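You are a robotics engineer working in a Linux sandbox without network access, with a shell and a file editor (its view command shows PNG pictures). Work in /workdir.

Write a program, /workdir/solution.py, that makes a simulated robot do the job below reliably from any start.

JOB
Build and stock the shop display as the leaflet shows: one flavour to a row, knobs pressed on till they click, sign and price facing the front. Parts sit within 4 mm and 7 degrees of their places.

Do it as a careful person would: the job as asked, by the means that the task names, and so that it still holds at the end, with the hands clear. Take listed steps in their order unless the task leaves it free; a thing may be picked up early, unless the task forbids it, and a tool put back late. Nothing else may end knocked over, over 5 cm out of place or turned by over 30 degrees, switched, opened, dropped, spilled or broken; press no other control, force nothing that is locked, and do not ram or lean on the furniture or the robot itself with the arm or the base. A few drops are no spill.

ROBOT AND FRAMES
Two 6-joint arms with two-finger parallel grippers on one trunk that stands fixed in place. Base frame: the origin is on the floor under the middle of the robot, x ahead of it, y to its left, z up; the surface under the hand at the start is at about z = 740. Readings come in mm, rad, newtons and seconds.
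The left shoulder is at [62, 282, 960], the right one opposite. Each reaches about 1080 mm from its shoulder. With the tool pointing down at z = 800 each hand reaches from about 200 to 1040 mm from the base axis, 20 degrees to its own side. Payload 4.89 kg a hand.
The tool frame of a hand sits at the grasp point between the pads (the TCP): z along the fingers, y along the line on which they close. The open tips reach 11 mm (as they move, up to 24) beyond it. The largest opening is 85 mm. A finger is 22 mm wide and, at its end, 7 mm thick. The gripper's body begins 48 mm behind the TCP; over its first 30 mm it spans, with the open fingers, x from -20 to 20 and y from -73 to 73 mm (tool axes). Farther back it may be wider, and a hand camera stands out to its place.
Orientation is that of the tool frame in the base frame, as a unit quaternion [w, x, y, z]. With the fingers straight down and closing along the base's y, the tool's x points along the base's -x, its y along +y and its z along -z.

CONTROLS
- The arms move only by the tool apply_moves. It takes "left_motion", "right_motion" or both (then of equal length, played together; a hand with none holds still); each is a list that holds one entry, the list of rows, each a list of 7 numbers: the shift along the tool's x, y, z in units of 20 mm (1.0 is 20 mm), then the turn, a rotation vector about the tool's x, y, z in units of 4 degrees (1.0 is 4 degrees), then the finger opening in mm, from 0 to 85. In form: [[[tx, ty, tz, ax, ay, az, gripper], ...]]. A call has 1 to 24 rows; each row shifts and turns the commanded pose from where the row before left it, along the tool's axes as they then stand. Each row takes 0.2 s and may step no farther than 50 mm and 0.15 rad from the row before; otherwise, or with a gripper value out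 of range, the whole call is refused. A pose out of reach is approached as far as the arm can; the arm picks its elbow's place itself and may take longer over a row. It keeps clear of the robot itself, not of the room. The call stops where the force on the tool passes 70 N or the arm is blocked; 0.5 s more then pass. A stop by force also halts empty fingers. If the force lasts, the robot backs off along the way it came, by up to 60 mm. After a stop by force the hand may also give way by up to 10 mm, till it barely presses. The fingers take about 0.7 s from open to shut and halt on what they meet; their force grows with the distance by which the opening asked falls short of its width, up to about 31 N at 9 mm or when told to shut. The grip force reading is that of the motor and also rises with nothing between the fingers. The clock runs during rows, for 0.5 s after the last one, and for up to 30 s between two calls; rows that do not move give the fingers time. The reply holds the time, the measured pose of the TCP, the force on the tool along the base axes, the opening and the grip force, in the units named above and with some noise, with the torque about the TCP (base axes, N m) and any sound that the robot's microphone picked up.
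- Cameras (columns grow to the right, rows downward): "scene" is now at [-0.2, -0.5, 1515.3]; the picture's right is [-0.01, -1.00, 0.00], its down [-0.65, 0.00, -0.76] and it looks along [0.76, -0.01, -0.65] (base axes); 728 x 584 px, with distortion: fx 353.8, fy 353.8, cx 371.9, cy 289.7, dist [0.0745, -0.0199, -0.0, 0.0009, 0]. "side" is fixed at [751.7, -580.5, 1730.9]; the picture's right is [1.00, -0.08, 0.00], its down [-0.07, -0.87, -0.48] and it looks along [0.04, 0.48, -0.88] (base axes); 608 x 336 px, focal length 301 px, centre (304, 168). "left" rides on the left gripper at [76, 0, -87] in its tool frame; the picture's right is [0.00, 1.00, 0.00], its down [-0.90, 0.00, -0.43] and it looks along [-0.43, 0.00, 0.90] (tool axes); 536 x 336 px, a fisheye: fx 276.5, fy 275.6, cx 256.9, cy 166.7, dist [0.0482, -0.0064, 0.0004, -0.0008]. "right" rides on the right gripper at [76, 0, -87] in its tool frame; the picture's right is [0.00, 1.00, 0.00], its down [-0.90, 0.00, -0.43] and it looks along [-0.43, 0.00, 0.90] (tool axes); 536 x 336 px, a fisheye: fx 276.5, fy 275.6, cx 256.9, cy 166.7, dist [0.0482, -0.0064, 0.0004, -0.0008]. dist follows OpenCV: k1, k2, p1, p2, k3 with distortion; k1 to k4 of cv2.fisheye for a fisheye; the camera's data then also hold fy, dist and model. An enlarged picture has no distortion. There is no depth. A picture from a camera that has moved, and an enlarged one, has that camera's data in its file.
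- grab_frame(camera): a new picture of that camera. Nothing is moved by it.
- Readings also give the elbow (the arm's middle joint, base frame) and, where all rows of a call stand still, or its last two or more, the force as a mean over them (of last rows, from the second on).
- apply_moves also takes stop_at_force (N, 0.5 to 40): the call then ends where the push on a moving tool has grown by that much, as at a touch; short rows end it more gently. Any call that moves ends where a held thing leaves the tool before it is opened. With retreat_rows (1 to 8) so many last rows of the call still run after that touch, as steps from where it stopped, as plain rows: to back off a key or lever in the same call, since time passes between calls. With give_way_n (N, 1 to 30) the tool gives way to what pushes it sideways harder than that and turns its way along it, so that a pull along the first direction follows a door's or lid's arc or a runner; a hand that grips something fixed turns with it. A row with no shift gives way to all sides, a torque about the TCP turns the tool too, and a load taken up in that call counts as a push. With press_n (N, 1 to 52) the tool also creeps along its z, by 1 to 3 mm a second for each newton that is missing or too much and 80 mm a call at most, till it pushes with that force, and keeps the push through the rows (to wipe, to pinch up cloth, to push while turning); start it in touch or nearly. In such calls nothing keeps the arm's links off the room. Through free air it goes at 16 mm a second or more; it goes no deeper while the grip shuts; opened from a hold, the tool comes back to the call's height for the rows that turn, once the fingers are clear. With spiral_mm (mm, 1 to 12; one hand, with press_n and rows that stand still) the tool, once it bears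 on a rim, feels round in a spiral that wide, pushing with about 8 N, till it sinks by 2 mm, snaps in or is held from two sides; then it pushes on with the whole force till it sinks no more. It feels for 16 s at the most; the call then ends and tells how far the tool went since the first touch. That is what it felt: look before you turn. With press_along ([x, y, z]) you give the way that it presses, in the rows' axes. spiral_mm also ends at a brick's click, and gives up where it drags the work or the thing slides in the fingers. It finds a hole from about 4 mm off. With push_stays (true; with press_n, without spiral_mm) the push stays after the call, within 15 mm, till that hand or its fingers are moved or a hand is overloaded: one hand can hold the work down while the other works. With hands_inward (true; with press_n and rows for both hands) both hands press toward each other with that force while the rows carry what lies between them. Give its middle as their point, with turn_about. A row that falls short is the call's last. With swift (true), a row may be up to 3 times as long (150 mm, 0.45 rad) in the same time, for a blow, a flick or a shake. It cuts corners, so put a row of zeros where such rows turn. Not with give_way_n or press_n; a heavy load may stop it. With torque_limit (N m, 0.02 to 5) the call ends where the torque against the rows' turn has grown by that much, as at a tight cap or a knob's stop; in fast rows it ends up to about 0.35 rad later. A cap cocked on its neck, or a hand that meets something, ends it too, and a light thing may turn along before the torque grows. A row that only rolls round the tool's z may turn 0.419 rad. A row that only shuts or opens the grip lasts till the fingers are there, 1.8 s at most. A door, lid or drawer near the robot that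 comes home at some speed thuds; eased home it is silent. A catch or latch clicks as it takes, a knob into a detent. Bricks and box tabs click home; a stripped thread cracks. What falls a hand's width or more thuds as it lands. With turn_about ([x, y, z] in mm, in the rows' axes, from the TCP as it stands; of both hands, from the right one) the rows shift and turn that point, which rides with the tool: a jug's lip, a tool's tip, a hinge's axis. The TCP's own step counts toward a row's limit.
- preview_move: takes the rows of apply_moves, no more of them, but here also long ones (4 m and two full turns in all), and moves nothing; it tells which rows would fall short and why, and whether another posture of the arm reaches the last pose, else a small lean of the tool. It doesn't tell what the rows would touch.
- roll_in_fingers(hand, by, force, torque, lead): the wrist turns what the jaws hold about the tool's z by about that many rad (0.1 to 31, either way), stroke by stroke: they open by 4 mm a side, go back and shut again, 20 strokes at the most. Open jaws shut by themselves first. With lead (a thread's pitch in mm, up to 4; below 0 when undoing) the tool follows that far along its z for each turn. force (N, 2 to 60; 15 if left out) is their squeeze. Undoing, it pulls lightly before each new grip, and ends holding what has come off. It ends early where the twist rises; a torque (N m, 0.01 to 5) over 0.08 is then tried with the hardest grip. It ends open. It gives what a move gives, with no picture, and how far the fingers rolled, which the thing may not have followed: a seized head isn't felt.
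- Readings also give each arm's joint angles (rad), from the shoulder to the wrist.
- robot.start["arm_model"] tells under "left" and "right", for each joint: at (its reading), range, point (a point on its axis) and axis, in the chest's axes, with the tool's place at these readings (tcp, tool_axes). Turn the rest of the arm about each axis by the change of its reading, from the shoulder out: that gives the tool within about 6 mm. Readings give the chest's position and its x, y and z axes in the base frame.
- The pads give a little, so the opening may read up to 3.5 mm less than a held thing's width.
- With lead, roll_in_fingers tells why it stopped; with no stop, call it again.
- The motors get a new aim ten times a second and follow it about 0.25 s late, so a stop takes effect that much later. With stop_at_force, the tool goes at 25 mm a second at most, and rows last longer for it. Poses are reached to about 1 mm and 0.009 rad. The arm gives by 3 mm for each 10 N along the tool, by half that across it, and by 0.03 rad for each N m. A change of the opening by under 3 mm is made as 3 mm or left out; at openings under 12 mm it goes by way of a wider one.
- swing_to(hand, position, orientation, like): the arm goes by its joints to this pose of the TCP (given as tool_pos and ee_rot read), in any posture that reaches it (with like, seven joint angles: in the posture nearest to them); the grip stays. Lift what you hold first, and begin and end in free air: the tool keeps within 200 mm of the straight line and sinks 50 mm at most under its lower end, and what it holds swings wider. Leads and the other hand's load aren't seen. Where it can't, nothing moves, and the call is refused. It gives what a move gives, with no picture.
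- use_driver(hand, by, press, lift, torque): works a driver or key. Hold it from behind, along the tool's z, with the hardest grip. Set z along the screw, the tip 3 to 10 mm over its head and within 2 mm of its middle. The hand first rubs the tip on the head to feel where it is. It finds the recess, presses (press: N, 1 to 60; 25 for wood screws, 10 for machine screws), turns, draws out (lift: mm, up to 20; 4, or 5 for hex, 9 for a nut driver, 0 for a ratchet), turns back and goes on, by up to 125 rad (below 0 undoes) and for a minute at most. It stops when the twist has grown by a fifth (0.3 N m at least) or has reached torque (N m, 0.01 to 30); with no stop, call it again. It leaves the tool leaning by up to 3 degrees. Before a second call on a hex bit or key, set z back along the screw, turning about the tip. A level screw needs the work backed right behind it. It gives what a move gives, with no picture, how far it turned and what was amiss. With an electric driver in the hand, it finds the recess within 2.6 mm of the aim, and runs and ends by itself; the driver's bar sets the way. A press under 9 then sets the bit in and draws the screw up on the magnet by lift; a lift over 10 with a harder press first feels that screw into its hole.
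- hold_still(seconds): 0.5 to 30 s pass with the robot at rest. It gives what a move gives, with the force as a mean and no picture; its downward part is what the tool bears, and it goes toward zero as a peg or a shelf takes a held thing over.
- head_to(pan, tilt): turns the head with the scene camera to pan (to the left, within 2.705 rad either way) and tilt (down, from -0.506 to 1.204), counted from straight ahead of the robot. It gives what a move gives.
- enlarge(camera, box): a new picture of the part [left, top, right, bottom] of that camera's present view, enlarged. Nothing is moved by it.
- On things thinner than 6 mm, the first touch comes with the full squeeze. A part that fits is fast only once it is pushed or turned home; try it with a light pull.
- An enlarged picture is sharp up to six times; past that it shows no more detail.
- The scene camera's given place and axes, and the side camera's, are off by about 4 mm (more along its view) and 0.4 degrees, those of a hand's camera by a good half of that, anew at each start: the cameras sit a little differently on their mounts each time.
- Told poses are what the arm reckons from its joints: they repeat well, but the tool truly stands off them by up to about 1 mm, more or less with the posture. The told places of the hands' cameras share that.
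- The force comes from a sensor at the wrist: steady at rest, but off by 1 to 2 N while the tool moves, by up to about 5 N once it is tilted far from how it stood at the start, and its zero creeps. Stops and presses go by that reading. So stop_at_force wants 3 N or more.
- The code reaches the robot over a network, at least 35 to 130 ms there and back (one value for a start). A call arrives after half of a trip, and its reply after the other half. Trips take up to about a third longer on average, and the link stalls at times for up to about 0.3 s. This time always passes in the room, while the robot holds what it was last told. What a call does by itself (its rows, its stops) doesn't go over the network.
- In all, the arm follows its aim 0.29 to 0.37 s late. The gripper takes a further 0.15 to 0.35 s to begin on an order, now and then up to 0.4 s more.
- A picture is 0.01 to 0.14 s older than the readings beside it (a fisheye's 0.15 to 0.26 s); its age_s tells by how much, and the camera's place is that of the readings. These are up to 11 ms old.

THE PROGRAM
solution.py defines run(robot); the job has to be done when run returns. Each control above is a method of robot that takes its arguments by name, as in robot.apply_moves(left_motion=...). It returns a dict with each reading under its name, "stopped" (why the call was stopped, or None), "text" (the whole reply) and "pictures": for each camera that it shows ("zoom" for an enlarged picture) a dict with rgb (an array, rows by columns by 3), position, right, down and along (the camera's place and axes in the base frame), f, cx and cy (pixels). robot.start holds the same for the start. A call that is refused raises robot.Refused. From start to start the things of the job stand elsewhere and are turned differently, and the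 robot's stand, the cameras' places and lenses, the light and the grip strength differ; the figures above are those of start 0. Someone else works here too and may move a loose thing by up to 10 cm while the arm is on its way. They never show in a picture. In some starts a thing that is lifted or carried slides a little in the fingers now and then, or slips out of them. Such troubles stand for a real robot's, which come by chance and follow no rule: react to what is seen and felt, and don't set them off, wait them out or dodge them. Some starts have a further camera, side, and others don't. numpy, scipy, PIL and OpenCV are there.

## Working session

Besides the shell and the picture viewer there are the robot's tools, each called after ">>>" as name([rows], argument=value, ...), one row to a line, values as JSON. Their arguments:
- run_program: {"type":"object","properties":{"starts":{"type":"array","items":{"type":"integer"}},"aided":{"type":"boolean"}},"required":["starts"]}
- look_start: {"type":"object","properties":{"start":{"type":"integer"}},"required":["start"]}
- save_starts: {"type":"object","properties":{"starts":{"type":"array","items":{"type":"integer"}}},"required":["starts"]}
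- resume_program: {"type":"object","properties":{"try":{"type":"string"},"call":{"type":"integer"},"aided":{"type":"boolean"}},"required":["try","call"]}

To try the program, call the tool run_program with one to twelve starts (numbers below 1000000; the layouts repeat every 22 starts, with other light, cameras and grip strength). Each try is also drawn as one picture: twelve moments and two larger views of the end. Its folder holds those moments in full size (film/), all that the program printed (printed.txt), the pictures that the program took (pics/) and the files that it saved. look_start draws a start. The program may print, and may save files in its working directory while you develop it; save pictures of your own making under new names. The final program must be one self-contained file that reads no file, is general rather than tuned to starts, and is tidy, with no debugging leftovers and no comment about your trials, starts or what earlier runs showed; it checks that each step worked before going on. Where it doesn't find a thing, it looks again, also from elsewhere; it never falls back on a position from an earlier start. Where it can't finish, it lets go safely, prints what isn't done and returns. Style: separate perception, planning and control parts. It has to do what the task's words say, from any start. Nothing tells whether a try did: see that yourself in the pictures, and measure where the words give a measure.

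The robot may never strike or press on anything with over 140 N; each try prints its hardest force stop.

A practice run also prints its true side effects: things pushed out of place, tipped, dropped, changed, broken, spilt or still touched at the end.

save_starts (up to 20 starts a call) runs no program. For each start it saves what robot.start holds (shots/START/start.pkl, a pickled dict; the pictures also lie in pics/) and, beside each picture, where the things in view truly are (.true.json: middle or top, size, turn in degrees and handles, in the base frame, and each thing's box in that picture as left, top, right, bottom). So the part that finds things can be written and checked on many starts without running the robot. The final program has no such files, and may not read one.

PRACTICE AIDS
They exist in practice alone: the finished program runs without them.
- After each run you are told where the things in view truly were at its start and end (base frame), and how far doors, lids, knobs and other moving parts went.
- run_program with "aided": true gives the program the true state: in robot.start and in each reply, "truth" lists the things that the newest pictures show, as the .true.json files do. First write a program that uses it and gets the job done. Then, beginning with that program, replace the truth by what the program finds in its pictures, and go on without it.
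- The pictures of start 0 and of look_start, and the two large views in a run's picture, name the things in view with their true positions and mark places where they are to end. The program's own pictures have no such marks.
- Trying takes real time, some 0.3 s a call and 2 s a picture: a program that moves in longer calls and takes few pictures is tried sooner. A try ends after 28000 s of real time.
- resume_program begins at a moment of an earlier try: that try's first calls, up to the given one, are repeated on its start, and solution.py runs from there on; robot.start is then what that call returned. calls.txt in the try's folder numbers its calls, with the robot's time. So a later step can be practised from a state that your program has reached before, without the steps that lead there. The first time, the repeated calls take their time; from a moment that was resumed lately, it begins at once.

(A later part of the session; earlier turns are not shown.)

```bash
cd /workdir && cp -r src /tmp/src_v10 && for s in $(seq 282 293); do echo "== $s"; grep -E "TROUBLE|identified|tidy|spiral|push" runs/034_start$s/log.txt | cut -c1-130; done
```

```text
== 282
72 identified price block up 1.00 [756.7 79.2 756.0]
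193 TROUBLE the knob slipped in the fingers 
219 identified knob up -0.00 [642.1 -42.7 751.0]
219 plan tidy False knob right 3.22 [-0.5 0.8 -0.0] [0.0 0.0 1.0] [669.7 -59.5 740.0]
268 identified knob up 1.00 [669.9 -59.8 750.0]
512 TROUBLE the shelf slipped in the fingers 
533 identified shelf up 1.00 [760.1 -453.3 746.0]
== 283
73 identified short post up 1.00 [1020.1 -493.3 764.5]
89 identified price block up 1.00 [808.7 199.3 756.0]
559 spiral 1.44
== 284
64 identified price block up 1.00 [655.1 -19.5 756.0]
526 spiral 1.51
== 285
69 identified price block up 1.00 [678.6 58.7 756.0]
479 spiral 0.75
== 286
65 identified price block up 1.00 [670.3 -15.2 756.0]
454 spiral 1.76
518 spiral 1.26
587 TROUBLE the yellow tub is not where it was 
== 287
71 identified price block up 1.00 [628.5 193.8 756.0]
683 TROUBLE the red tub is not where it was 
699 TROUBLE the red tub slipped in the fingers 
720 identified red tub up 1.00 [794.7 -323.0 766.0]
908 TROUBLE the price block slipped in the fingers 
931 identified price block up 1.00 [628.3 194.7 756.0]
== 288
67 identified price block up 1.00 [676.9 -133.3 756.0]
320 TROUBLE the short post slipped in the fingers 
342 identified short post up 0.38 [701.0 -279.3 759.5]
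342 plan tidy False short post right 5.88 [0.5 0.8 0.4] [0.0 0.0 1.0] [851.4 -360.3 740.0]
390 identified short post up 1.00 [852.3 -360.8 764.5]
582 spiral 0.70
729 TROUBLE the yellow tub slipped in the fingers 
754 identified yellow tub up 1.00 [766.1 64.9 766.0]
1115 TROUBLE the header sign slipped in the fingers 
1138 identified header sign up 1.00 [956.1 -460.2 797.0]
== 289
65 identified price block up 1.00 [663.4 -80.5 756.0]
584 spiral 1.35
817 TROUBLE the red tub has moved 
== 290
84 identified price block up 1.00 [621.2 112.3 756.0]
393 TROUBLE the shelf slipped in the fingers 
416 identified shelf up 0.96 [803.5 -149.2 813.2]
416 plan tidy False shelf right 1.73 [-0.2 0.2 1.0] [0.0 0.0 1.0] [854.5 -400.3 740.0]
453 TROUBLE the shelf slipped in the fingers 
476 identified shelf up 1.00 [842.6 -386.9 746.0]
880 TROUBLE the brown tub slipped in the fingers 
902 identified brown tub up 1.00 [743.7 191.3 766.0]
== 291
67 identified price block up 1.00 [658.8 -157.7 756.0]
543 spiral 1.80
868 spiral -1.58
== 292
70 identified price block up 1.00 [688.3 134.3 756.0]
563 spiral 1.03
== 293
67 identified price block up 1.00 [669.6 -123.7 756.0]
284 TROUBLE the short post slipped in the fingers 
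306 identified short post up -0.00 [803.0 -320.3 752.0]
306 plan tidy False short post right 3.86 [-0.6 -0.8 -0.0] [-1.0 0.0 0.0] [850.8 -258.8 752.0]
347 identified short post up -0.00 [825.8 -257.3 752.0]
347 plan tidy False short post right 3.72 [-1.0 0.0 -0.0] [0.0 0.0 1.0] [840.3 -258.8 740.0]
402 identified short post up 1.00 [842.0 -257.3 764.5]
603 spiral -0.05
641 spiral 1.92
```

View /workdir/runs/034_start289/film.png

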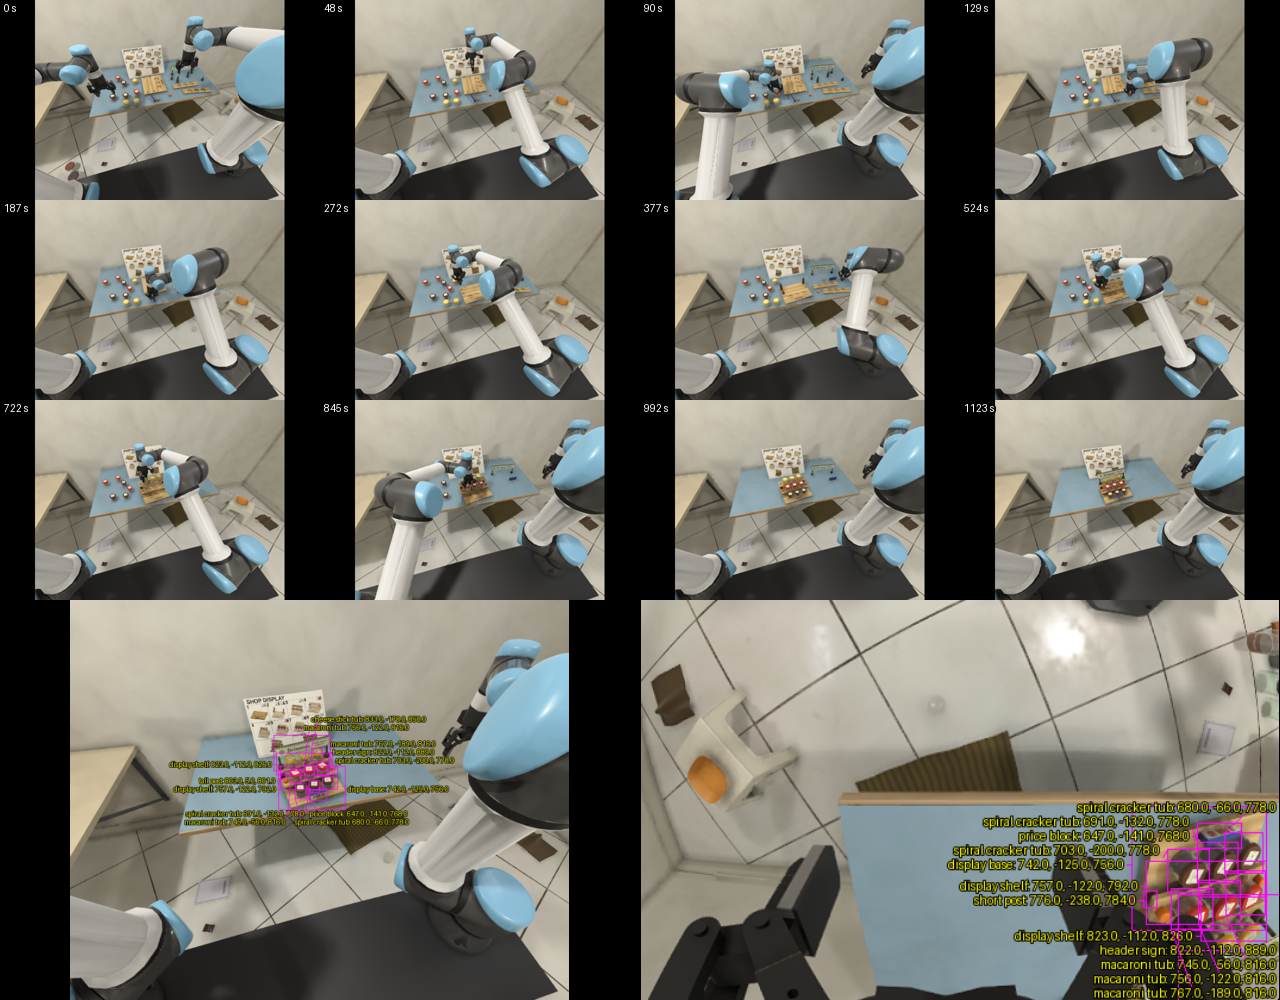

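```bash
cd /workdir && cat src/a_geometry.py src/b_kit.py
```

```text
"""Build and stock the shop display shown on the leaflet.

The robot tunes its cameras on the display's base, finds the parts by their colours and edges,
and draws the base to where both arms reach it.  Then it fits the parts in the leaflet's order.
Each part is looked at before it is taken, over its place and after it is let go.  A part that
has moved or fallen is looked for, stood up and fitted anew.

The file has five parts: geometry, models of the kit and the robot, perception, planning and
control.  Lengths are in mm and angles in rad; poses are 4 x 4 matrices.
"""
import itertools
from dataclasses import dataclass, replace
from functools import cached_property, lru_cache

import cv2
import numpy as np
from scipy.spatial.transform import Rotation

# ======================================================================================
# Geometry
# ======================================================================================

DEG = np.pi / 180
EX, EY, EZ = np.eye(3)


def first_of(options):
    """The first of the options that is not None, or None."""
    return next(filter(None, options), None)


def make_pose(position=(0, 0, 0), rotation=None):
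    pose = np.eye(4)
    pose[:3, 3] = position
    if rotation is not None:
        pose[:3, :3] = rotation
    return pose


def shift(x=0.0, y=0.0, z=0.0):
    return make_pose((x, y, z))


def turn(rotvec, about=(0, 0, 0)):
    rotation = Rotation.from_rotvec(rotvec).as_matrix()
    return make_pose(about - rotation @ about, rotation)


def small_motion(steps):
    """Poses from rows of a shift and a rotation vector."""
    poses = np.tile(np.eye(4), steps.shape[:-1] + (1, 1))
    poses[..., :3, 3], poses[..., :3, :3] = steps[..., :3], Rotation.from_rotvec(steps[..., 3:]).as_matrix()
    return poses


def raised(poses, height):
    return shift(z=height) @ poses


def inverse(pose):
    return np.linalg.inv(pose)


def transform(pose, points):
    """Points moved by one pose, or by each pose of a stack."""
    points = np.asarray(points, float)
    offset = pose[..., None, :3, 3] if pose.ndim > 2 else pose[:3, 3]
    return points @ np.swapaxes(pose[..., :3, :3], -1, -2) + offset


def rotvec_of(pose):
    return Rotation.from_matrix(pose[..., :3, :3]).as_rotvec()


def yaw_of(pose):
    return np.arctan2(pose[..., 1, 0], pose[..., 0, 0])


def wrap(angle, period=2 * np.pi):
    return (angle + period / 2) % period - period / 2


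def length(vectors):
    return np.linalg.norm(vectors, axis=-1)


def unit(vectors):
    return vectors / np.maximum(length(vectors)[..., None], 1e-9)


def dot(a, b):
    return np.sum(a * b, axis=-1)


def angle_between(a, b):
    return np.arctan2(length(np.cross(a, b)), dot(a, b))


def swing(a, b):
    """Rotation vector of the shortest turn from direction a to direction b."""
    return unit(np.cross(a, b)) * angle_between(a, b)


def spread(half, step):
    """Evenly spaced values from -half to half, no farther apart than step."""
    count = int(np.ceil(2 * half / step - 1e-6)) + 1
    return np.linspace(-half, half, count) if count > 1 else np.zeros(1)


def lattice(*axes):
    return np.stack(np.meshgrid(*axes, indexing="ij"), -1).reshape(-1, len(axes))


def ring(count):
    angles = (np.arange(count) + 0.5) * 2 * np.pi / count
    return np.stack([np.cos(angles), np.sin(angles), np.zeros(count)], -1)


def circle(centre, radius):
    """A polygon around a point, seen from above."""
    return centre[:2] + radius * ring(8)[:, :2]


@dataclass(eq=False)
class Solid:
    """A box, or a cylinder along its own z."""
    pose: np.ndarray
    half: np.ndarray
    round: bool = False
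    colours: tuple = ()
    fillets: tuple = (0.0, 0.0)

    def moved(self, pose):
        return Solid(pose @ self.pose, self.half, self.round, self.colours, self.fillets)

    def grown(self, margin):
        return Solid(self.pose, self.half + margin, self.round)

    def corners(self):
        if self.round:
            local = np.vstack([ring(12) + EZ, ring(12) - EZ])
        else:
            local = lattice(*[(-1, 1)] * 3)
        return transform(self.pose, local * self.half)

    def lowest(self):
        drops = np.abs(self.pose[2, :3]) * self.half
        return self.pose[2, 3] - drops[2] - (length(drops[:2]) if self.round else drops[:2].sum())

    def distance(self, points):
        gap = np.abs(transform(inverse(self.pose), points))
        if self.round:
            gap = np.stack([length(gap[:, :2]), gap[:, 2]], -1) - self.half[1:]
        else:
            gap = gap - self.half
        return length(np.maximum(gap, 0)) + np.minimum(gap.max(-1), 0)

    def hides(self, eye, points, grow=0.0):
        """Whether the solid, grown by a margin, lies between the eye and each point."""
        back = inverse(self.pose)
        start = transform(back, eye)
        ray = transform(back, points) - start
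        ray = np.where(np.abs(ray) < 1e-9, 1e-9, ray)
        half = self.half + grow
        low, high = (-half - start) / ray, (half - start) / ray
        enter, leave = np.minimum(low, high), np.maximum(low, high)
        if self.round:
            a, b = dot(ray[:, :2], ray[:, :2]), ray[:, :2] @ start[:2]
            square = b * b - a * (start[:2] @ start[:2] - half[0] ** 2)
            root = np.sqrt(np.maximum(square, 0))
            enter[:, 0], leave[:, 0] = (-b - root) / a, (-b + root) / a
        enter, leave = enter.max(-1), leave.min(-1)
        return (enter < leave) & (enter < 1) & (enter > 0)

    def spheres(self, spacing=1.7):
        """Rows of centre and radius that fill the solid, its corners included."""
        radius = self.half.min()
        step = max(spacing * radius, 6.0)
        centres = lattice(*[spread(half - radius, step) for half in self.half])
        if self.round:
            centres = centres[length(centres[:, :2]) <= self.half[0] - radius + 1e-6]
        corners = self.corners()
        return np.vstack([np.c_[transform(self.pose, centres), np.full(len(centres), radius)],
                          np.c_[corners, np.zeros(len(corners))]])


def box(xs, ys, zs, *colours, fillet=0.0):
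    spans = np.array([xs, ys, zs], float)
    return Solid(make_pose(spans.mean(1)), np.abs(spans[:, 1] - spans[:, 0]) / 2, False, colours,
                 (fillet, fillet))


def cylinder(x, y, zs, diameter, *colours, fillets=(0.0, 0.0)):
    half = np.array([diameter, diameter, zs[1] - zs[0]]) / 2
    return Solid(shift(x, y, np.mean(zs)), half, True, colours, fillets)


def bar(start, end, width, depth=None):
    """A cylinder from start to end or, given a depth, a box."""
    start, end = np.asarray(start, float), np.asarray(end, float)
    along = end - start
    pose = make_pose((start + end) / 2) @ turn(swing(EZ, along * np.sign(along[2] or 1)))
    return Solid(pose, np.array([width, depth or width, length(along)]) / 2, depth is None)


def hidden(solids, eye, points, grow=0.0):
    """Whether any of the solids lies between the eye and each point."""
    result = np.zeros(len(points), bool)
    rays = unit(points - eye)
    for solid in solids:
        middle = solid.pose[:3, 3] - eye
        reach = length(solid.half + grow)
        near = np.flatnonzero((middle @ middle - (rays @ middle) ** 2 < reach ** 2) & ~result)
        if len(near):
            result[near] = solid.hides(eye, points[near], grow)
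    return result


def clearance(solids, centres, radii, limit=30.0):
    """Least gap, up to limit, between the solids and each set of spheres in a stack."""
    count, size = centres.shape[:2]
    points, radii = centres.reshape(-1, 3), np.tile(radii, count)
    gaps = np.full(len(points), limit)
    bounds = [(corners.min(0) - 1, corners.max(0) + 1) for corners in (s.corners() for s in solids)]
    top = max((high[2] for _, high in bounds), default=-np.inf)
    low_ones = np.flatnonzero(points[:, 2] - radii < top + limit)
    points, radii = points[low_ones], radii[low_ones]
    x, y, z = points.T
    reach = radii + limit
    for solid, (low, high) in zip(solids, bounds):
        near = np.flatnonzero((y + reach > low[1]) & (y - reach < high[1]) & (x + reach > low[0])
                              & (x - reach < high[0]) & (z - reach < high[2]))
        if len(near):
            found = solid.distance(points[near]) - radii[near]
            gaps[low_ones[near]] = np.minimum(gaps[low_ones[near]], found)
    return gaps.reshape(count, size).min(1)


# ======================================================================================
# Model of the kit.  Each part has its origin in the middle of its underside,
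# x along its length and its front toward -y.
# ======================================================================================

TABLE = 740.0
PEG_X, MIDDLE_ROW, BACK_ROW, BASE_ROW, SLOT_ROW = 118.0, 15.0, 81.0, -51.0, -97.0
POCKET_XS, POCKET_DEPTH = (-68.0, 0.0, 68.0), 8.0
BASE_HEIGHT, SHELF_HEIGHT = 20.0, 12.0
SHORT_HEIGHT, TALL_HEIGHT, PEG_LENGTH, PIN_LENGTH = 26.0, 60.0, 13.0, 23.0


@dataclass(eq=False)
class Mark:
    """Points on a patch that tells which way up a part is, and points on a plain patch beside it.

    Both face along the normal.  The contrast says how the logs of their red, green and blue differ.
    """
    points: np.ndarray
    plain: np.ndarray
    normal: np.ndarray
    contrast: tuple

    def facing(self, pose, eye):
        """How well the mark can be seen from a point, from 0 to 1."""
        toward = unit(eye - transform(pose, self.points.mean(0)))
        return np.clip(4 * dot(pose[:3, :3] @ self.normal, toward) - 1, 0, 1)


@dataclass(eq=False)
class Kind:
    """Shape and colours of a part.

    It looks the same after a turn by period; 0 means round.  Falls are the turns, in degrees,
    in which it comes to rest when it is knocked over.  Half a turn about one of its flips leaves
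    its outline much the same.  Contents show through a clear wall.
    """
    name: str
    solids: list
    period: float = 0.0
    hollows: tuple = ()
    labels: tuple = ()
    falls: tuple = ()
    flips: tuple = ()
    contents: tuple = ()
    mark: Mark = None

    @cached_property
    def corners(self):
        return np.vstack([solid.corners() for solid in self.solids])

    @cached_property
    def spheres(self):
        return np.vstack([solid.spheres() for solid in self.solids])

    @cached_property
    def middle(self):
        return (self.corners.min(0) + self.corners.max(0)) / 2

    @cached_property
    def size(self):
        return np.ptp(self.corners, axis=0)

    @cached_property
    def rests(self):
        """The ways in which it can rest on a level, with its middle over the origin; upright first."""
        fallen = [turn(fall * DEG) @ shift(*-self.middle) for fall in self.falls]
        return [np.eye(4)] + [raised(pose, -min(solid.moved(pose).lowest() for solid in self.solids))
                              for pose in fallen]

    def twins(self, pose):
        """A pose and those that could be mistaken for it."""
        return [pose] + [pose @ turn(axis * np.pi, self.middle) for axis in self.flips]


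def pockets(y, top):
    return [cylinder(x, y, (top - POCKET_DEPTH, top), 48.6, "wood") for x in POCKET_XS]


def post(name, height, colour):
    return Kind(name, [cylinder(0, 0, (0, height), 24, colour, fillets=(0.5, 0.5)),
                       cylinder(0, 0, (height, height + PIN_LENGTH), 8, "brown", fillets=(0, 1.5))], falls=(90 * EX,))


def tub(colour, *snack_colours):
    return Kind(colour + " tub",
                [cylinder(0, 0, (42, 52), 52, colour, fillets=(0, 1.5)), cylinder(0, 0, (0, 42), 47)],
                labels=[cylinder(0, 0, (52, 52.1), 43, colour, "white"),
                        cylinder(0, 0, (52, 52.2), 28, "white", "print")],
                falls=(86.6 * EX, 180 * EX),
                contents=(cylinder(0, 0, (0, 42), 45, "white", "black", *snack_colours),))


BASE = Kind("base",
            [box((-135, 135), (-112, 112), (0, BASE_HEIGHT), "wood")]
            + [cylinder(x, y, (BASE_HEIGHT, BASE_HEIGHT + PEG_LENGTH), 8, "brown", fillets=(0, 1.5))
               for x in (-PEG_X, PEG_X) for y in (MIDDLE_ROW, BACK_ROW)], 2 * np.pi,
            hollows=pockets(BASE_ROW, BASE_HEIGHT)
            + [box((-40.8, 40.8), (SLOT_ROW - 7.8, SLOT_ROW + 7.8),
                   (BASE_HEIGHT - POCKET_DEPTH, BASE_HEIGHT), "wood")], flips=(EZ,))
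SHELF = Kind("shelf", [box((-135, 135), (-29, 29), (0, SHELF_HEIGHT), "wood")], np.pi,
             hollows=pockets(0, SHELF_HEIGHT)
             + [cylinder(x, 0, (0, SHELF_HEIGHT), 9.6, "wood") for x in (-PEG_X, PEG_X)])
SHORT_POST = post("short post", SHORT_HEIGHT, "brown")
TALL_POST = post("tall post", TALL_HEIGHT, "green")
KNOB = Kind("knob", [cylinder(0, 0, (0, 20), 22, "orange", fillets=(0.3, 5))],
            falls=(90 * EX, 180 * EX), flips=(EX,), mark=Mark(2.2 * ring(12), 7.5 * ring(12), -EZ, (0, -1, 0)))
SIGN = Kind("header sign",
            [box((-130, 130), (-6, 6), (68, 114), "green")]
            + [cylinder(x, 0, (0, 17), 28, "green", fillets=(0.5, 1)) for x in (-PEG_X, PEG_X)]
            + [cylinder(x, 0, (17, 68), 10, "green") for x in (-PEG_X, PEG_X)], 2 * np.pi,
            labels=[box((-130, 130), (-6.1, -6), (68, 114), "white", "print", "brown", "black")],
            falls=(94 * EX, -94 * EX), flips=(EZ,))
PRICE = Kind("price block", [box((-40, 40), (-7, 7), (0, 32), "blue")], 2 * np.pi,
             labels=[box((-40, 40), (-7.1, -7), (0, 32), "white", "red", "brown", "wood", "black")],
             falls=(90 * EX, -90 * EX, 90 * EY, -90 * EY, 180 * EX), flips=(EX, EY, EZ),
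             mark=Mark(*(lattice(spread(27, 2), [-7], zs) for zs in (range(20, 25), range(8, 13))), -EY, (1, -1, 0)))
YELLOW_TUB, RED_TUB, BROWN_TUB = tub("yellow", "print", "wood"), tub("red", "brown", "wood", "orange"), tub("brown")
TUBS = YELLOW_TUB, RED_TUB, BROWN_TUB
LEAFLET = Kind("leaflet",
               [box((-212, 212), (0, 3), (0, 304), "white", "wood", "print")
                .moved(shift(y=-95) @ turn(EX * -30.5 * DEG)),
                box((-212, 212), (-3, 0), (0, 262)).moved(shift(y=97) @ turn(EX * 8 * DEG))], 2 * np.pi)

KIT = {BASE: 1, SHELF: 2, LEAFLET: 1, SIGN: 1, YELLOW_TUB: 3, RED_TUB: 3, BROWN_TUB: 3, PRICE: 1,
       TALL_POST: 2, SHORT_POST: 2, KNOB: 2}
PARTS = [kind for kind in KIT if kind not in (BASE, LEAFLET)]


@dataclass(eq=False)
class Thing:
    """A part, and whether it is known for sure which way up and round it is."""
    kind: Kind
    pose: np.ndarray
    sure: bool = True

    @property
    def upright(self):
        return self.pose[2, 2] > 0.8

    def solids(self):
        return [solid.moved(self.pose) for solid in self.kind.solids]

    def middle(self):
        return transform(self.pose, self.kind.middle)


def solids_of(things):
    return [solid for thing in things for solid in thing.solids()]


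@dataclass(eq=False)
class Place:
    """Where a part belongs, in the base's frame, how deep it goes in and what carries it."""
    name: str
    kind: Kind
    pose: np.ndarray
    depth: float
    supports: tuple = ()
    thing: Thing = None
    clicked: bool = False


def leaflet_steps():
    """The places in the display, grouped by the leaflet's steps from the second on."""
    sides = (("left", -PEG_X), ("right", PEG_X))
    middle, top = BASE_HEIGHT + SHORT_HEIGHT, BASE_HEIGHT + TALL_HEIGHT
    stub = PIN_LENGTH - SHELF_HEIGHT

    def posts(kind, y):
        return [Place(f"{side} {kind.name}", kind, shift(x, y, BASE_HEIGHT), PEG_LENGTH) for side, x in sides]

    def row(kind, y, level, *supports):
        return [Place(f"{side} {kind.name}", kind, shift(x, y, level - POCKET_DEPTH), POCKET_DEPTH, supports)
                for side, x in zip(("left", "middle", "right"), POCKET_XS)][::-1]

    tall, short = posts(TALL_POST, BACK_ROW), posts(SHORT_POST, MIDDLE_ROW)
    middle_shelf = Place("middle shelf", SHELF, shift(0, MIDDLE_ROW, middle), PIN_LENGTH, tuple(short))
    top_shelf = Place("top shelf", SHELF, shift(0, BACK_ROW, top), PIN_LENGTH, tuple(tall))
    knobs = [Place(f"{side} knob", KNOB, shift(x, MIDDLE_ROW, middle + SHELF_HEIGHT), stub, (under,))
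             for (side, x), under in zip(sides, short)]
    return [tall + short,
            [middle_shelf, top_shelf],
            knobs,
            row(YELLOW_TUB, BACK_ROW, top + SHELF_HEIGHT, top_shelf),
            row(RED_TUB, MIDDLE_ROW, middle + SHELF_HEIGHT, middle_shelf),
            row(BROWN_TUB, BASE_ROW, BASE_HEIGHT),
            [Place("price block", PRICE, shift(0, SLOT_ROW, BASE_HEIGHT - POCKET_DEPTH), POCKET_DEPTH),
             Place("header sign", SIGN, shift(0, BACK_ROW, top + SHELF_HEIGHT), stub, tuple(tall))]]


def equivalents(kind, pose, count=36):
    """The poses in which a kind looks the same as in the given one."""
    angles = np.arange(0, 2 * np.pi - 1e-6, kind.period or 2 * np.pi / count)
    return pose @ resting(np.c_[np.zeros((len(angles), 2)), angles], shift(z=-TABLE))


def on_table(pose):
    """The pose of a thing that stands on the table, from one that is a little off in height or tilt."""
    return shift(*pose[:2, 3], TABLE) @ turn(EZ * yaw_of(pose))


def rest_of(pose):
    """The way in which a thing rests: its pose, taken to the origin."""
    return shift(*-pose[:2, 3], -TABLE) @ pose


def resting(spots, rest):
    """Poses on the table from rows of x, y and yaw, for a thing that rests in the given way."""
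    poses = np.tile(np.eye(4), (len(spots), 1, 1))
    poses[:, :2, 3], poses[:, 2, 3] = spots[:, :2], TABLE
    poses[:, 0, 0] = poses[:, 1, 1] = np.cos(spots[:, 2])
    poses[:, 1, 0] = np.sin(spots[:, 2])
    poses[:, 0, 1] = -poses[:, 1, 0]
    return poses @ rest


def misfit(kind, pose, goal):
    """How far a part is from a pose: its middle in mm, and its turn in rad."""
    error = inverse(goal) @ pose
    turned = angle_between(error[:3, 2], EZ)
    if kind.period:
        turned = np.hypot(turned, wrap(yaw_of(error), kind.period))
    return length(transform(error, kind.middle) - kind.middle), turned
```

```bash
cd /workdir && cat src/d_world.py
```

```text
# ======================================================================================
# Perception: the cameras, and what is known of the work
# ======================================================================================

UNTUNED_DOUBT = (30.0, 30.0, 20.0, 0.01, 0.01, 0.15)
ROUGH_DOUBT = (30.0, 30.0, 0.05, 1e-3, 1e-3, 0.15)
FLAT_DOUBT = (6.0, 6.0, 0.05, 1e-3, 1e-3, 0.08)
SEATED_DOUBT = (1.0, 1.0, 0.4, 0.004, 0.004, 0.005)
FREE_DOUBT = (4.0, 4.0, 4.0, 0.08, 0.08, 0.08)
GRIPPED_DOUBT = (0.6, 0.5, 0.5, 0.004, 0.006, 0.01)
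SLID_DOUBT = (0.8, 0.5, 5.0, 0.004, 0.03, 0.01)
TWISTED_DOUBT = (5.0, 0.8, 5.0, 0.01, 0.15, 0.03)
HEAD_DOUBT = (2.0, 2.0, 4.0, 0.002, 0.002, 0.002)
POSTURE_DOUBT = (1.5, 1.5, 1.5, 0.003, 0.003, 0.003)
NO_DOUBT = (1e-3, 1e-3, 1e-3, 1e-5, 1e-5, 1e-5)
MOUNT_DOUBT = {"left": (2.5, 2.5, 3.5, 0.005, 0.005, 0.005), "right": (2.5, 2.5, 3.5, 0.005, 0.005, 0.005),
               "scene": (20.0, 20.0, 20.0, 0.02, 0.02, 0.02)}


def camera_pose(picture):
    axes = np.c_[picture["right"], picture["down"], picture["along"]]
    return make_pose(picture["position"], Rotation.from_matrix(axes).as_matrix())


def sight_base(view, region):
    """The base as a camera that isn't tuned yet sees it within a region, or None."""
    match = Matcher(view, BASE, view.outline(view.blockers, 3.0)).search(region)
    if not match.good:
        return None
    unknowns = [Unknown([Thing(BASE, pose)], pose, UNTUNED_DOUBT) for pose in BASE.twins(match.pose)]
    for unknown in unknowns:
        fit_edges([view], [unknown], unknown.things, 8.0)
    best = max(unknowns, key=lambda unknown: unknown.agreement)
    note("sighted", view.camera, best.things[0].pose[:3, 3], *[unknown.agreement for unknown in unknowns])  #D
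    return best.things[0] if best.borne_out else None


class Eyes:
    """Takes the pictures and keeps each camera's mounting error and colour cast."""

    def __init__(self, robot, arms):
        self.robot, self.arms = robot, arms
        self.lenses = robot.start["pictures"]
        self.mounts = {camera: np.eye(4) for camera in MOUNT_DOUBT}
        self.tones = dict.fromkeys(MOUNT_DOUBT)

    def enlarge(self, camera, low, high):
        limits = self.lenses[camera]["rgb"].shape[1::-1]
        frame = [int(edge) for edge in np.clip([low, high], 0, limits).ravel()]
        picture = self.robot.enlarge(camera=camera, box=frame)["pictures"]["zoom"]
        blockers = [solid for arm in self.arms for solid in arm.solids()]
        view = View(camera, picture["rgb"], camera_pose(picture) @ self.mounts[camera], picture["f"],
                    (picture["cx"], picture["cy"]), blockers, self.tones[camera])
        self.tones[camera] = view.tone
        snapshot(view)  #D
        return view

    def from_hand(self, arm, half_width=185):
        lens = self.lenses[arm.name]
        return self.enlarge(arm.name, (lens["cx"] - half_width, 0), (lens["cx"] + half_width, 2 * lens["cy"]))

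    def from_head(self, points):
        lens = self.lenses["scene"]
        local = transform(inverse(camera_pose(lens)), points)
        slopes = local[:, :2] / local[:, 2:]
        squares = dot(slopes, slopes)[:, None]
        pixels = slopes * (1 + lens["dist"][0] * squares + lens["dist"][1] * squares ** 2) * lens["f"]
        pixels += (lens["cx"], lens["cy"])
        return self.enlarge("scene", pixels.min(0) - 4, pixels.max(0) + 4)

    def overview(self):
        """The whole table top, seen from the head."""
        return stitch([self.from_head(lattice((540, 1200), (y - 260, y + 260), (TABLE, TABLE + 120)))
                       for y in (-60, -500, 380)])

    def line_up(self, view, seen, pose):
        """Corrects a camera's mounting so that what it saw in one pose stands in another."""
        corrected = pose @ inverse(seen) @ view.pose
        self.mounts[view.camera] = self.mounts[view.camera] @ inverse(view.pose) @ corrected
        view.pose = corrected

    def calibrate(self, base, head_view, hand_views):
        """Finds how the cameras really sit from several views of the base; tells if that worked."""
        region, views = circle(base.pose[:, 3], 50), hand_views + [head_view]
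        if not (from_hand := first_of(sight_base(view, region) for view in hand_views)):
            return False
        base.pose = on_table(from_hand.pose)
        if from_head := sight_base(head_view, region):
            seen = min(BASE.twins(from_head.pose), key=lambda pose: misfit(BASE, pose, base.pose)[1])
            self.line_up(head_view, seen, base.pose)
        told = {view.camera: view.pose for view in views}
        unknown = Unknown([base], base.pose, FLAT_DOUBT)
        fit_edges(views, [unknown], [base], 10.0, {camera: MOUNT_DOUBT[camera] for camera in told})
        note("calibration", unknown.agreement)  #D
        if unknown.agreement < 0.7:
            return False
        for camera, pose in {view.camera: view.pose for view in views}.items():
            self.mounts[camera] = self.mounts[camera] @ inverse(told[camera]) @ pose
        return True


class World:
    """What is known of the table, the loose parts and the display."""

    def __init__(self):
        self.table = None
        self.things = []
        self.steps = leaflet_steps()
        self.places = [place for step in self.steps for place in step]
        self.held = None
        self.upset = False  # whether parts may have fallen

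    @property
    def base(self):
        return next((thing for thing in self.things if thing.kind is BASE), None)

    def next_place(self):
        return next((place for place in self.places if not place.thing), None)

    def fitted(self):
        return [place.thing for place in self.places if place.thing]

    def display(self):
        return [self.base] + self.fitted()

    def display_span(self, height=220):
        return transform(self.base.pose, lattice((-145, 145), (-120, 120), (0, height)))

    def loose(self, *kinds):
        taken = self.fitted() + [self.held]
        return [thing for thing in self.things if thing not in taken and (not kinds or thing.kind in kinds)]

    def astray(self):
        """The loose parts that don't stand on the table."""
        return [thing for thing in self.loose() if thing.pose[2, 2] < np.cos(6 * DEG) or thing.pose[2, 3] > TABLE + 6]

    def missing(self):
        return [kind for kind, count in KIT.items() if sum(thing.kind is kind for thing in self.things) < count]

    def others(self, *things):
        return [thing for thing in self.things if thing not in things]

    def forget(self, thing, fallen=False):
        self.things.remove(thing)
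        self.upset |= fallen or not thing.upright
        for place in self.places:
            if place.thing is thing:
                place.thing = None

    def goal(self, place):
        """The pose for a part, allowing for the play of the parts that carry it."""
        due, found = [], []
        for support in place.supports:
            if support.thing:
                marks = np.outer((-PEG_X, PEG_X) if support.kind is SHELF else (0,), EX)
                due.append(transform(support.pose, marks))
                seen = transform(inverse(self.base.pose) @ support.thing.pose, marks)
                found.append(seen[np.argsort(seen[:, 0])])
        if not due:
            return self.base.pose @ place.pose
        due, found = np.vstack(due), np.vstack(found)
        twist = np.arctan2(*(found[-1] - found[0])[1::-1]) if len(due) > 1 else 0.0
        play = shift(*(found - due).mean(0)[:2]) @ turn(EZ * twist, due.mean(0))
        return self.base.pose @ play @ place.pose

    def covered(self, view, but=(), margin=3.0):
        """Mask of the pixels that the robot and the known things account for."""
        masks = [view.accounted_for(thing) for thing in self.others(*but)]
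        return np.any([view.outline(view.blockers, margin)] + masks, 0)

    def matcher(self, view, kind, but=()):
        covered = self.covered(view, but)
        if kind is LEAFLET:
            covered |= ~view.hull(np.c_[self.table, np.full(4, TABLE)])
        return Matcher(view, kind, covered, solids_of(self.loose(LEAFLET)))

    def levels(self):
        """Outline and height over the table of each surface on which a part can land."""
        levels = [(self.table, 0.0)]
        for board in self.others(self.held):
            if board.kind in (BASE, SHELF):
                top = board.solids()[0].corners()[[1, 3, 7, 5]]
                floors = [hollow.moved(board.pose) for hollow in board.kind.hollows[:len(POCKET_XS)]]
                levels += [(top[:, :2], top[0, 2] - TABLE)]
                levels += [(circle(floor.pose[:, 3], floor.half[0]), floor.lowest() - TABLE) for floor in floors]
        return levels

    def find(self, view, kind):
        """One more part of a kind that stands on the table in a view, or None."""
        match = self.matcher(view, kind).search(self.table)
        misleading = kind is PRICE or (kind is SIGN and view.camera != "scene")
        thing = Thing(kind, match.pose, sure=not self.upset and not misleading)
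        if match.good and kind is LEAFLET:
            self.refine(view, thing, match.pose, ROUGH_DOUBT, 40.0)
        if match.good and (kind is LEAFLET or self.refine(view, thing, match.pose)) and self.has_room(thing):
            note("found", kind.name, thing.pose[:3, 3], match.score, match.share)  #D
            return thing
        return None

    def find_missing(self, view):
        """Looks for the parts whose whereabouts aren't known; returns those found."""
        known = len(self.things)
        for kind in self.missing():
            while kind in self.missing() and (thing := self.find(view, kind)):
                self.things.append(thing)
        return self.things[known:]

    def strays(self, view):
        """Points where a view shows something unknown, first those with the colours of the missing parts."""
        rows, columns = np.indices(view.rgb.shape[:2])
        ground = view.on_level(np.c_[columns.ravel(), rows.ravel()], TABLE)
        over_work = (inside_by(self.table, ground) > 8).reshape(rows.shape) | view.outline(solids_of(self.display()))
        known = self.covered(view, margin=8.0) | view.outline(solids_of(self.loose(LEAFLET)), 8.0)
        strange = over_work & ~known & (view.chances["table"] < 0.3) & (view.rgb.max(-1) > 0)
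        strange = cv2.morphologyEx(strange.astype(np.uint8), cv2.MORPH_OPEN, np.ones((4, 4), np.uint8))
        count, patches, _, centres = cv2.connectedComponentsWithStats(strange)
        colours = {colour for kind in self.missing() for colour in kind.solids[0].colours}
        weights = np.bincount(patches.ravel(), (0.2 + view.chance(colours)).ravel())
        found = []
        for patch in range(1, count):
            ray = view.on_level(centres[[patch] * 40], TABLE + np.linspace(170, 14, 40)[:, None])
            free = clearance(solids_of(self.things), ray[:, None], np.array([8.0])) > 0
            point = ray[max(np.cumprod(free).sum() - 1, 0)]
            found.append((weights[patch] * (length(point - view.eye) / view.focal) ** 2, point))
        return [point for area, point in sorted(found, key=lambda stray: -stray[0]) if area > 90]

    def resting_poses(self, matchers, point):
        """The likeliest poses for a part near a point: resting on a surface, or in the place that is next."""
        kind, place = matchers[0].kind, self.next_place()
        region, levels = circle(point, 45 + kind.size.max() / 4), self.levels()
        heights = {round(height) for outline, height in levels if inside_by(outline, point) > -40}
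        options = []
        for rest in kind.rests:
            matches = [matcher.search(region, raised(rest, height)) for height in heights for matcher in matchers]
            rated = [(appearance(matchers, match.pose), match.pose) for match in matches if match.good]
            options += sorted(rated, key=lambda option: -option[0])[:2 + (len(heights) > 2)]
        poses = [pose for looks, pose in options if looks > max(option[0] for option in options) - 0.3]
        if place and place.kind is kind and length((point - self.goal(place)[:3, 3])[:2]) < 50 + kind.size.max() / 2:
            poses += [raised(self.goal(place), height) for height in (0, place.depth / 2, place.depth)]
        return poses

    def try_pose(self, views, matchers, thing, doubt):
        """Fits a thing from the pose that it is given; tells how well the views then bear it out, or 0."""
        unknown = Unknown([thing], make_pose(thing.middle()), doubt)
        fit_edges(views, [unknown], self.things, 4.0)
        looks = appearance(matchers, thing.pose)
        note("  lies", thing.kind.name, thing.middle(), thing.pose[2, 2], unknown.agreement, unknown.count, looks, mark_shows(views, thing))  #D
        if not unknown.borne_out or looks < 0.35 or not self.has_room(thing):
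            return 0.0
        return unknown.agreement + looks + self.likelihood(views, thing)

    def identify(self, views, head_view, point, kind, hints=()):
        """How well the views bear out a part of a kind near a point, lying any way, and that part or None."""
        matchers, from_head = [self.matcher(view, kind) for view in views], self.matcher(head_view, kind)
        starts, best = self.resting_poses(matchers, point) + list(hints), (1.15, None)
        if any(from_head.judge(pose).good for start in starts for pose in kind.twins(start)):
            matchers.append(from_head)
        guesses = [guess for start in starts
                   for guess in ((start, FLAT_DOUBT, 0.0), (tumble(matchers, start), FREE_DOUBT, 0.14))]
        if kind is SHELF:
            guesses += [(pose, FREE_DOUBT, 0.05) for pose in shelves_by_pockets(views + [head_view], point)
                        if self.has_room(Thing(kind, pose))][:3]
        for guess, doubt, handicap in guesses:
            for pose in kind.twins(guess):
                thing = Thing(kind, pose)
                merit = self.try_pose(views, matchers, thing, doubt) - handicap
                if merit > best[0]:
                    best = (merit, Thing(kind, self.settled(kind, thing.pose)))
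        return best

    @staticmethod
    def likelihood(views, thing):
        """What speaks for the way up that a part is thought to be: its mark, and that few parts land on their heads."""
        return 0.4 * mark_shows(views, thing) + 0.03 * thing.upright - 0.1 * (thing.pose[2, 2] < -0.5)

    def settled(self, kind, pose):
        """A pose with any slight tilt or height over a surface taken out."""
        up, middle = pose[:3, 2], transform(pose, kind.middle)
        if up[2] < np.cos(5 * DEG):
            return pose
        pose = turn(swing(up, EZ), middle) @ pose
        drop = min((TABLE + height - pose[2, 3] for _, height in self.levels()), key=abs)
        return raised(pose, drop * (abs(drop) < 2.5))

    def check_side(self, view, thing):
        """Corrects which way round a part is by its label's colours, and which way up by its mark."""
        matcher = self.matcher(view, thing.kind, [thing])
        twins = [Thing(thing.kind, pose) for pose in thing.kind.twins(thing.pose)]
        scores = [matcher.near(twin.pose).score for twin in twins]
        likely = [twin for twin, score in zip(twins, scores) if score > max(scores) - 0.2]
        note("side", thing.kind.name, np.array(scores) * 10, np.array([self.likelihood([view], twin) for twin in twins]) * 10)  #D
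        thing.pose = max(likely, key=lambda twin: self.likelihood([view], twin)).pose

    def refine(self, view, thing, start, doubt=FLAT_DOUBT, reach=4.0):
        """Fits a thing to its edges, from a pose and at that height; tells how well they agree, or 0."""
        before, thing.pose = thing.pose, start
        unknown = Unknown([thing], make_pose(start[:3, 3]), doubt)
        fit_edges([view], [unknown], self.things, reach)
        if not unknown.borne_out:
            thing.pose = before
        return unknown.agreement * unknown.borne_out

    def has_room(self, thing):
        """Whether a thing sinks no deeper into the others, their pins apart, than into a pocket."""
        spheres = thing.kind.spheres
        bodies = [solid for solid in solids_of(self.others(thing)) if solid.half[0] > 4.5]
        return clearance(bodies, transform(thing.pose[None], spheres[:, :3]), spheres[:, 3])[0] > -POCKET_DEPTH - 1.5

    def check_lengthwise(self, matcher, thing):
        """Corrects the pose of a long part that was pushed along its length, where its sides still seem to fit."""
        poses = np.array([thing.pose @ shift(x) for x in range(-110, 111, 5)])
        best = matcher.near(poses[np.argmax(matcher.rate(poses)[0])])
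        if misfit(thing.kind, best.pose, thing.pose)[0] > 8:
            here, there = (Unknown([Thing(thing.kind, pose)], pose, FLAT_DOUBT) for pose in (thing.pose, best.pose))
            for unknown in (here, there):
                fit_edges([matcher.view], [unknown], self.others(thing), 4.0)
            note("  along", thing.kind.name, (inverse(thing.pose) @ best.pose)[:2, 3], here.agreement, here.count, there.agreement, there.count)  #D
            if there.agreement > max(here.agreement + 0.15, 0.7) and there.count > max(0.8 * here.count, 60):
                thing.pose = there.things[0].pose

    def still_there(self, view, thing, exact):
        """Whether a view shows a part at or near where it was, or None if it doesn't tell."""
        matcher = self.matcher(view, thing.kind, [thing])
        if thing.kind.period:
            self.check_lengthwise(matcher, thing)
        pose, match = thing.pose, matcher.near(thing.pose)
        if not exact and match.good and length((match.pose - pose)[:3, 3]) < 7:
            return True
        agreement = self.refine(view, thing, pose) if exact or match.share > 0.5 else 0.0
        if agreement < 0.7 and match.good:
            fitted, thing.pose = thing.pose, match.pose
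            if self.refine(view, thing, match.pose) < agreement:
                thing.pose = fitted
        if agreement or match.good:
            return True
        note("not seen", thing.kind.name, thing.pose[:2, 3], match.score, match.share)  #D
        body = view.outline(thing.solids()[:1]) & ~view.outline(view.blockers, 3.0)
        bare = view.chances["table"][body].sum() / (body.sum() + 50)
        return False if bare > 0.7 or (match.share > 0.5 and (match.score < -0.3 or bare > 0.25)) else None

    def check_loose(self, view, target=None):
        """Checks the loose parts in a view, or those around a target, and looks for any that are gone.

        Returns the parts that were seen.  A part that seems gone at a mere glance is kept as an obstacle, in doubt.
        """
        things = [thing for thing in self.loose(*PARTS) if view.shows(view.project(thing.middle()))]
        exact = []
        if target:
            things = [thing for thing in things
                      if length((thing.middle() - target.middle())[:2]) < 110 + thing.kind.size[0] / 2]
            exact = [thing for thing in things if thing is target or thing.kind not in (SHELF, SIGN)]
        seen = self.find_missing(view)
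        answers = {thing: self.still_there(view, thing, thing in exact) for thing in things}
        gone = [thing for thing in things if answers[thing] is False]
        for thing in gone:
            self.forget(thing)
        seen += self.find_missing(view) if gone else []
        for thing in gone if target or view.camera != "scene" else ():
            if thing is not target and thing.kind in self.missing() and self.has_room(thing):
                thing.sure = False
                self.things.append(thing)
        return seen + [thing for thing in things if answers[thing]]

    def fit_display(self, views, reach=5.0):
        """Fits the base and all that stands on it as one; tells whether it was seen there."""
        things = self.display()
        before = [thing.pose for thing in things]
        unknown = Unknown(things, self.base.pose, FLAT_DOUBT)
        heads = {"scene": HEAD_DOUBT} if len({view.camera == "scene" for view in views}) > 1 else {}
        fit_edges(views, [unknown], self.things, reach, heads)
        note("display", (self.base.pose - before[0])[:3, 3], unknown.agreement, unknown.count)  #D
        if not unknown.borne_out:
            for thing, pose in zip(things, before):
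                thing.pose = pose
        return bool(unknown.borne_out)

    def lined_up(self, views):
        """The hands' views, each with its pose corrected by the display that it shows."""
        for view in views:
            unknown = Unknown(self.display(), self.base.pose, NO_DOUBT)
            fit_edges([view], [unknown], self.things, 4.0, {view.camera: POSTURE_DOUBT})
            note("  lined up", unknown.agreement, unknown.count)  #D
        return views

    def fit_seated(self, views, things):
        """Fits parts of the display within their play."""
        for thing in things:
            before, unknown = thing.pose, Unknown([thing], thing.pose, SEATED_DOUBT)
            fit_edges(views, [unknown], self.things, 1.8)
            note("  seat", thing.kind.name, unknown.agreement, unknown.count, delta(before, before, thing.pose))  #D
            if not unknown.borne_out:
                thing.pose = before

    def fit_anew(self, views, thing, frame, guesses, lowest=-np.inf):
        """Fits a thing from guesses: each a motion of a frame, a doubt and a handicap, the likeliest first.

        Returns the number of the guess that was borne out best, or None, and its agreement.
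        """
        expected, best = thing.pose, (-1.0, None, 0.0, thing.pose)
        for number, (motion, doubt, handicap) in enumerate(guesses):
            if best[0] > 0.95 - handicap:
                break
            thing.pose = frame @ motion @ inverse(frame) @ expected
            unknown = Unknown([thing], frame @ motion, doubt)
            fit_edges(views, [unknown], self.things, np.clip(1.2 * max(doubt), 2, 5))
            note("  fit", thing.kind.name, unknown.agreement, unknown.count, delta(frame, expected, thing.pose))  #D
            if unknown.borne_out and thing.pose[2, 3] > lowest and unknown.agreement - handicap > best[0]:
                best = (unknown.agreement - handicap, number, unknown.agreement, thing.pose)
        _, number, agreement, thing.pose = best
        return number, agreement

    def fit_held(self, views, tool):
        """Fits the part in a hand; tells whether it was seen, and whether it has slid."""
        closing = unit(tool[:3, 1] * (1, 1, 0))
        frame = make_pose(transform(tool, EZ * 14), np.c_[np.cross(closing, EZ), closing, EZ])
        twists = np.array([0, -12, 12]) / self.held.kind.size.max()
        guesses = [(shift(), GRIPPED_DOUBT, 0.0), (shift(z=-6), SLID_DOUBT, 0.14), (shift(z=-12), SLID_DOUBT, 0.17)]
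        guesses += [(turn(EY * angle), TWISTED_DOUBT, 0.18) for angle in twists] + [(shift(z=4), SLID_DOUBT, 0.2)]
        if self.held.kind in (SHELF, SIGN):
            guesses += [(shift(x), TWISTED_DOUBT, 0.2) for x in sorted(range(-55, 56, 10), key=abs)]
        number, agreement = self.fit_anew(views, self.held, frame, guesses)
        return agreement > (0.68 if self.held.kind.period else 0.45), bool(number)

    def fit_placed(self, views, thing):
        """Fits a part that should be in its place; tells whether it was seen, and whether it surely sits."""
        frame = make_pose(thing.pose[:3, 3], self.base.pose[:3, :3])
        motions = [shift(), shift(z=5), shift(z=11)] + [shift(*(6 * way + 7 * EZ)) for way in ring(4)]
        guesses = [(shift(), SEATED_DOUBT, 0.0)] + [(motion, FREE_DOUBT, 0.11) for motion in motions]
        number, agreement = self.fit_anew(views, thing, frame, guesses, thing.pose[2, 3] - 2)
        return number is not None, number == 0 and agreement > 0.84

    def in_place(self, thing, place):
        distance, angle = misfit(thing.kind, thing.pose, self.base.pose @ place.pose)
        if distance < 30: note("seated", place.name, distance, angle / DEG, (inverse(self.base.pose @ place.pose) @ thing.pose)[:3, 3])  #D
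        return distance < 3.2 and angle < 5 * DEG

    def landed_in(self, place):
        """A loose part that happens to sit right in a place, or None."""
        return first_of(thing for thing in self.loose(place.kind) if self.in_place(thing, place))

    def display_stands(self, view):
        """Whether the head's view shows the display where it is thought to be."""
        things = [Thing(thing.kind, thing.pose) for thing in self.display()]
        unknown = Unknown(things, self.base.pose, FLAT_DOUBT)
        fit_edges([view], [unknown], things + self.others(*self.display()), 5.0)
        return unknown.borne_out and misfit(BASE, things[0].pose, self.base.pose)[0] < 4

    def find_display(self, view):
        """Looks for the display around where it last stood; tells whether it was found."""
        things, pose = self.display(), self.base.pose
        solids = [solid.moved(inverse(pose)) for solid in solids_of(things)]
        matcher = self.matcher(view, Kind("display", solids, 2 * np.pi), things)
        match = matcher.search(circle(pose[:, 3], 150))
        if not match.good:
            return False
        found = min((match.pose, match.pose @ turn(EZ * np.pi)), key=lambda option: misfit(BASE, option, pose)[1])
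        self.move_display(found)
        return self.fit_display([view], 8.0)

    def move_display(self, pose):
        motion = on_table(pose) @ inverse(self.base.pose)
        for thing in self.display():
            thing.pose = motion @ thing.pose
```

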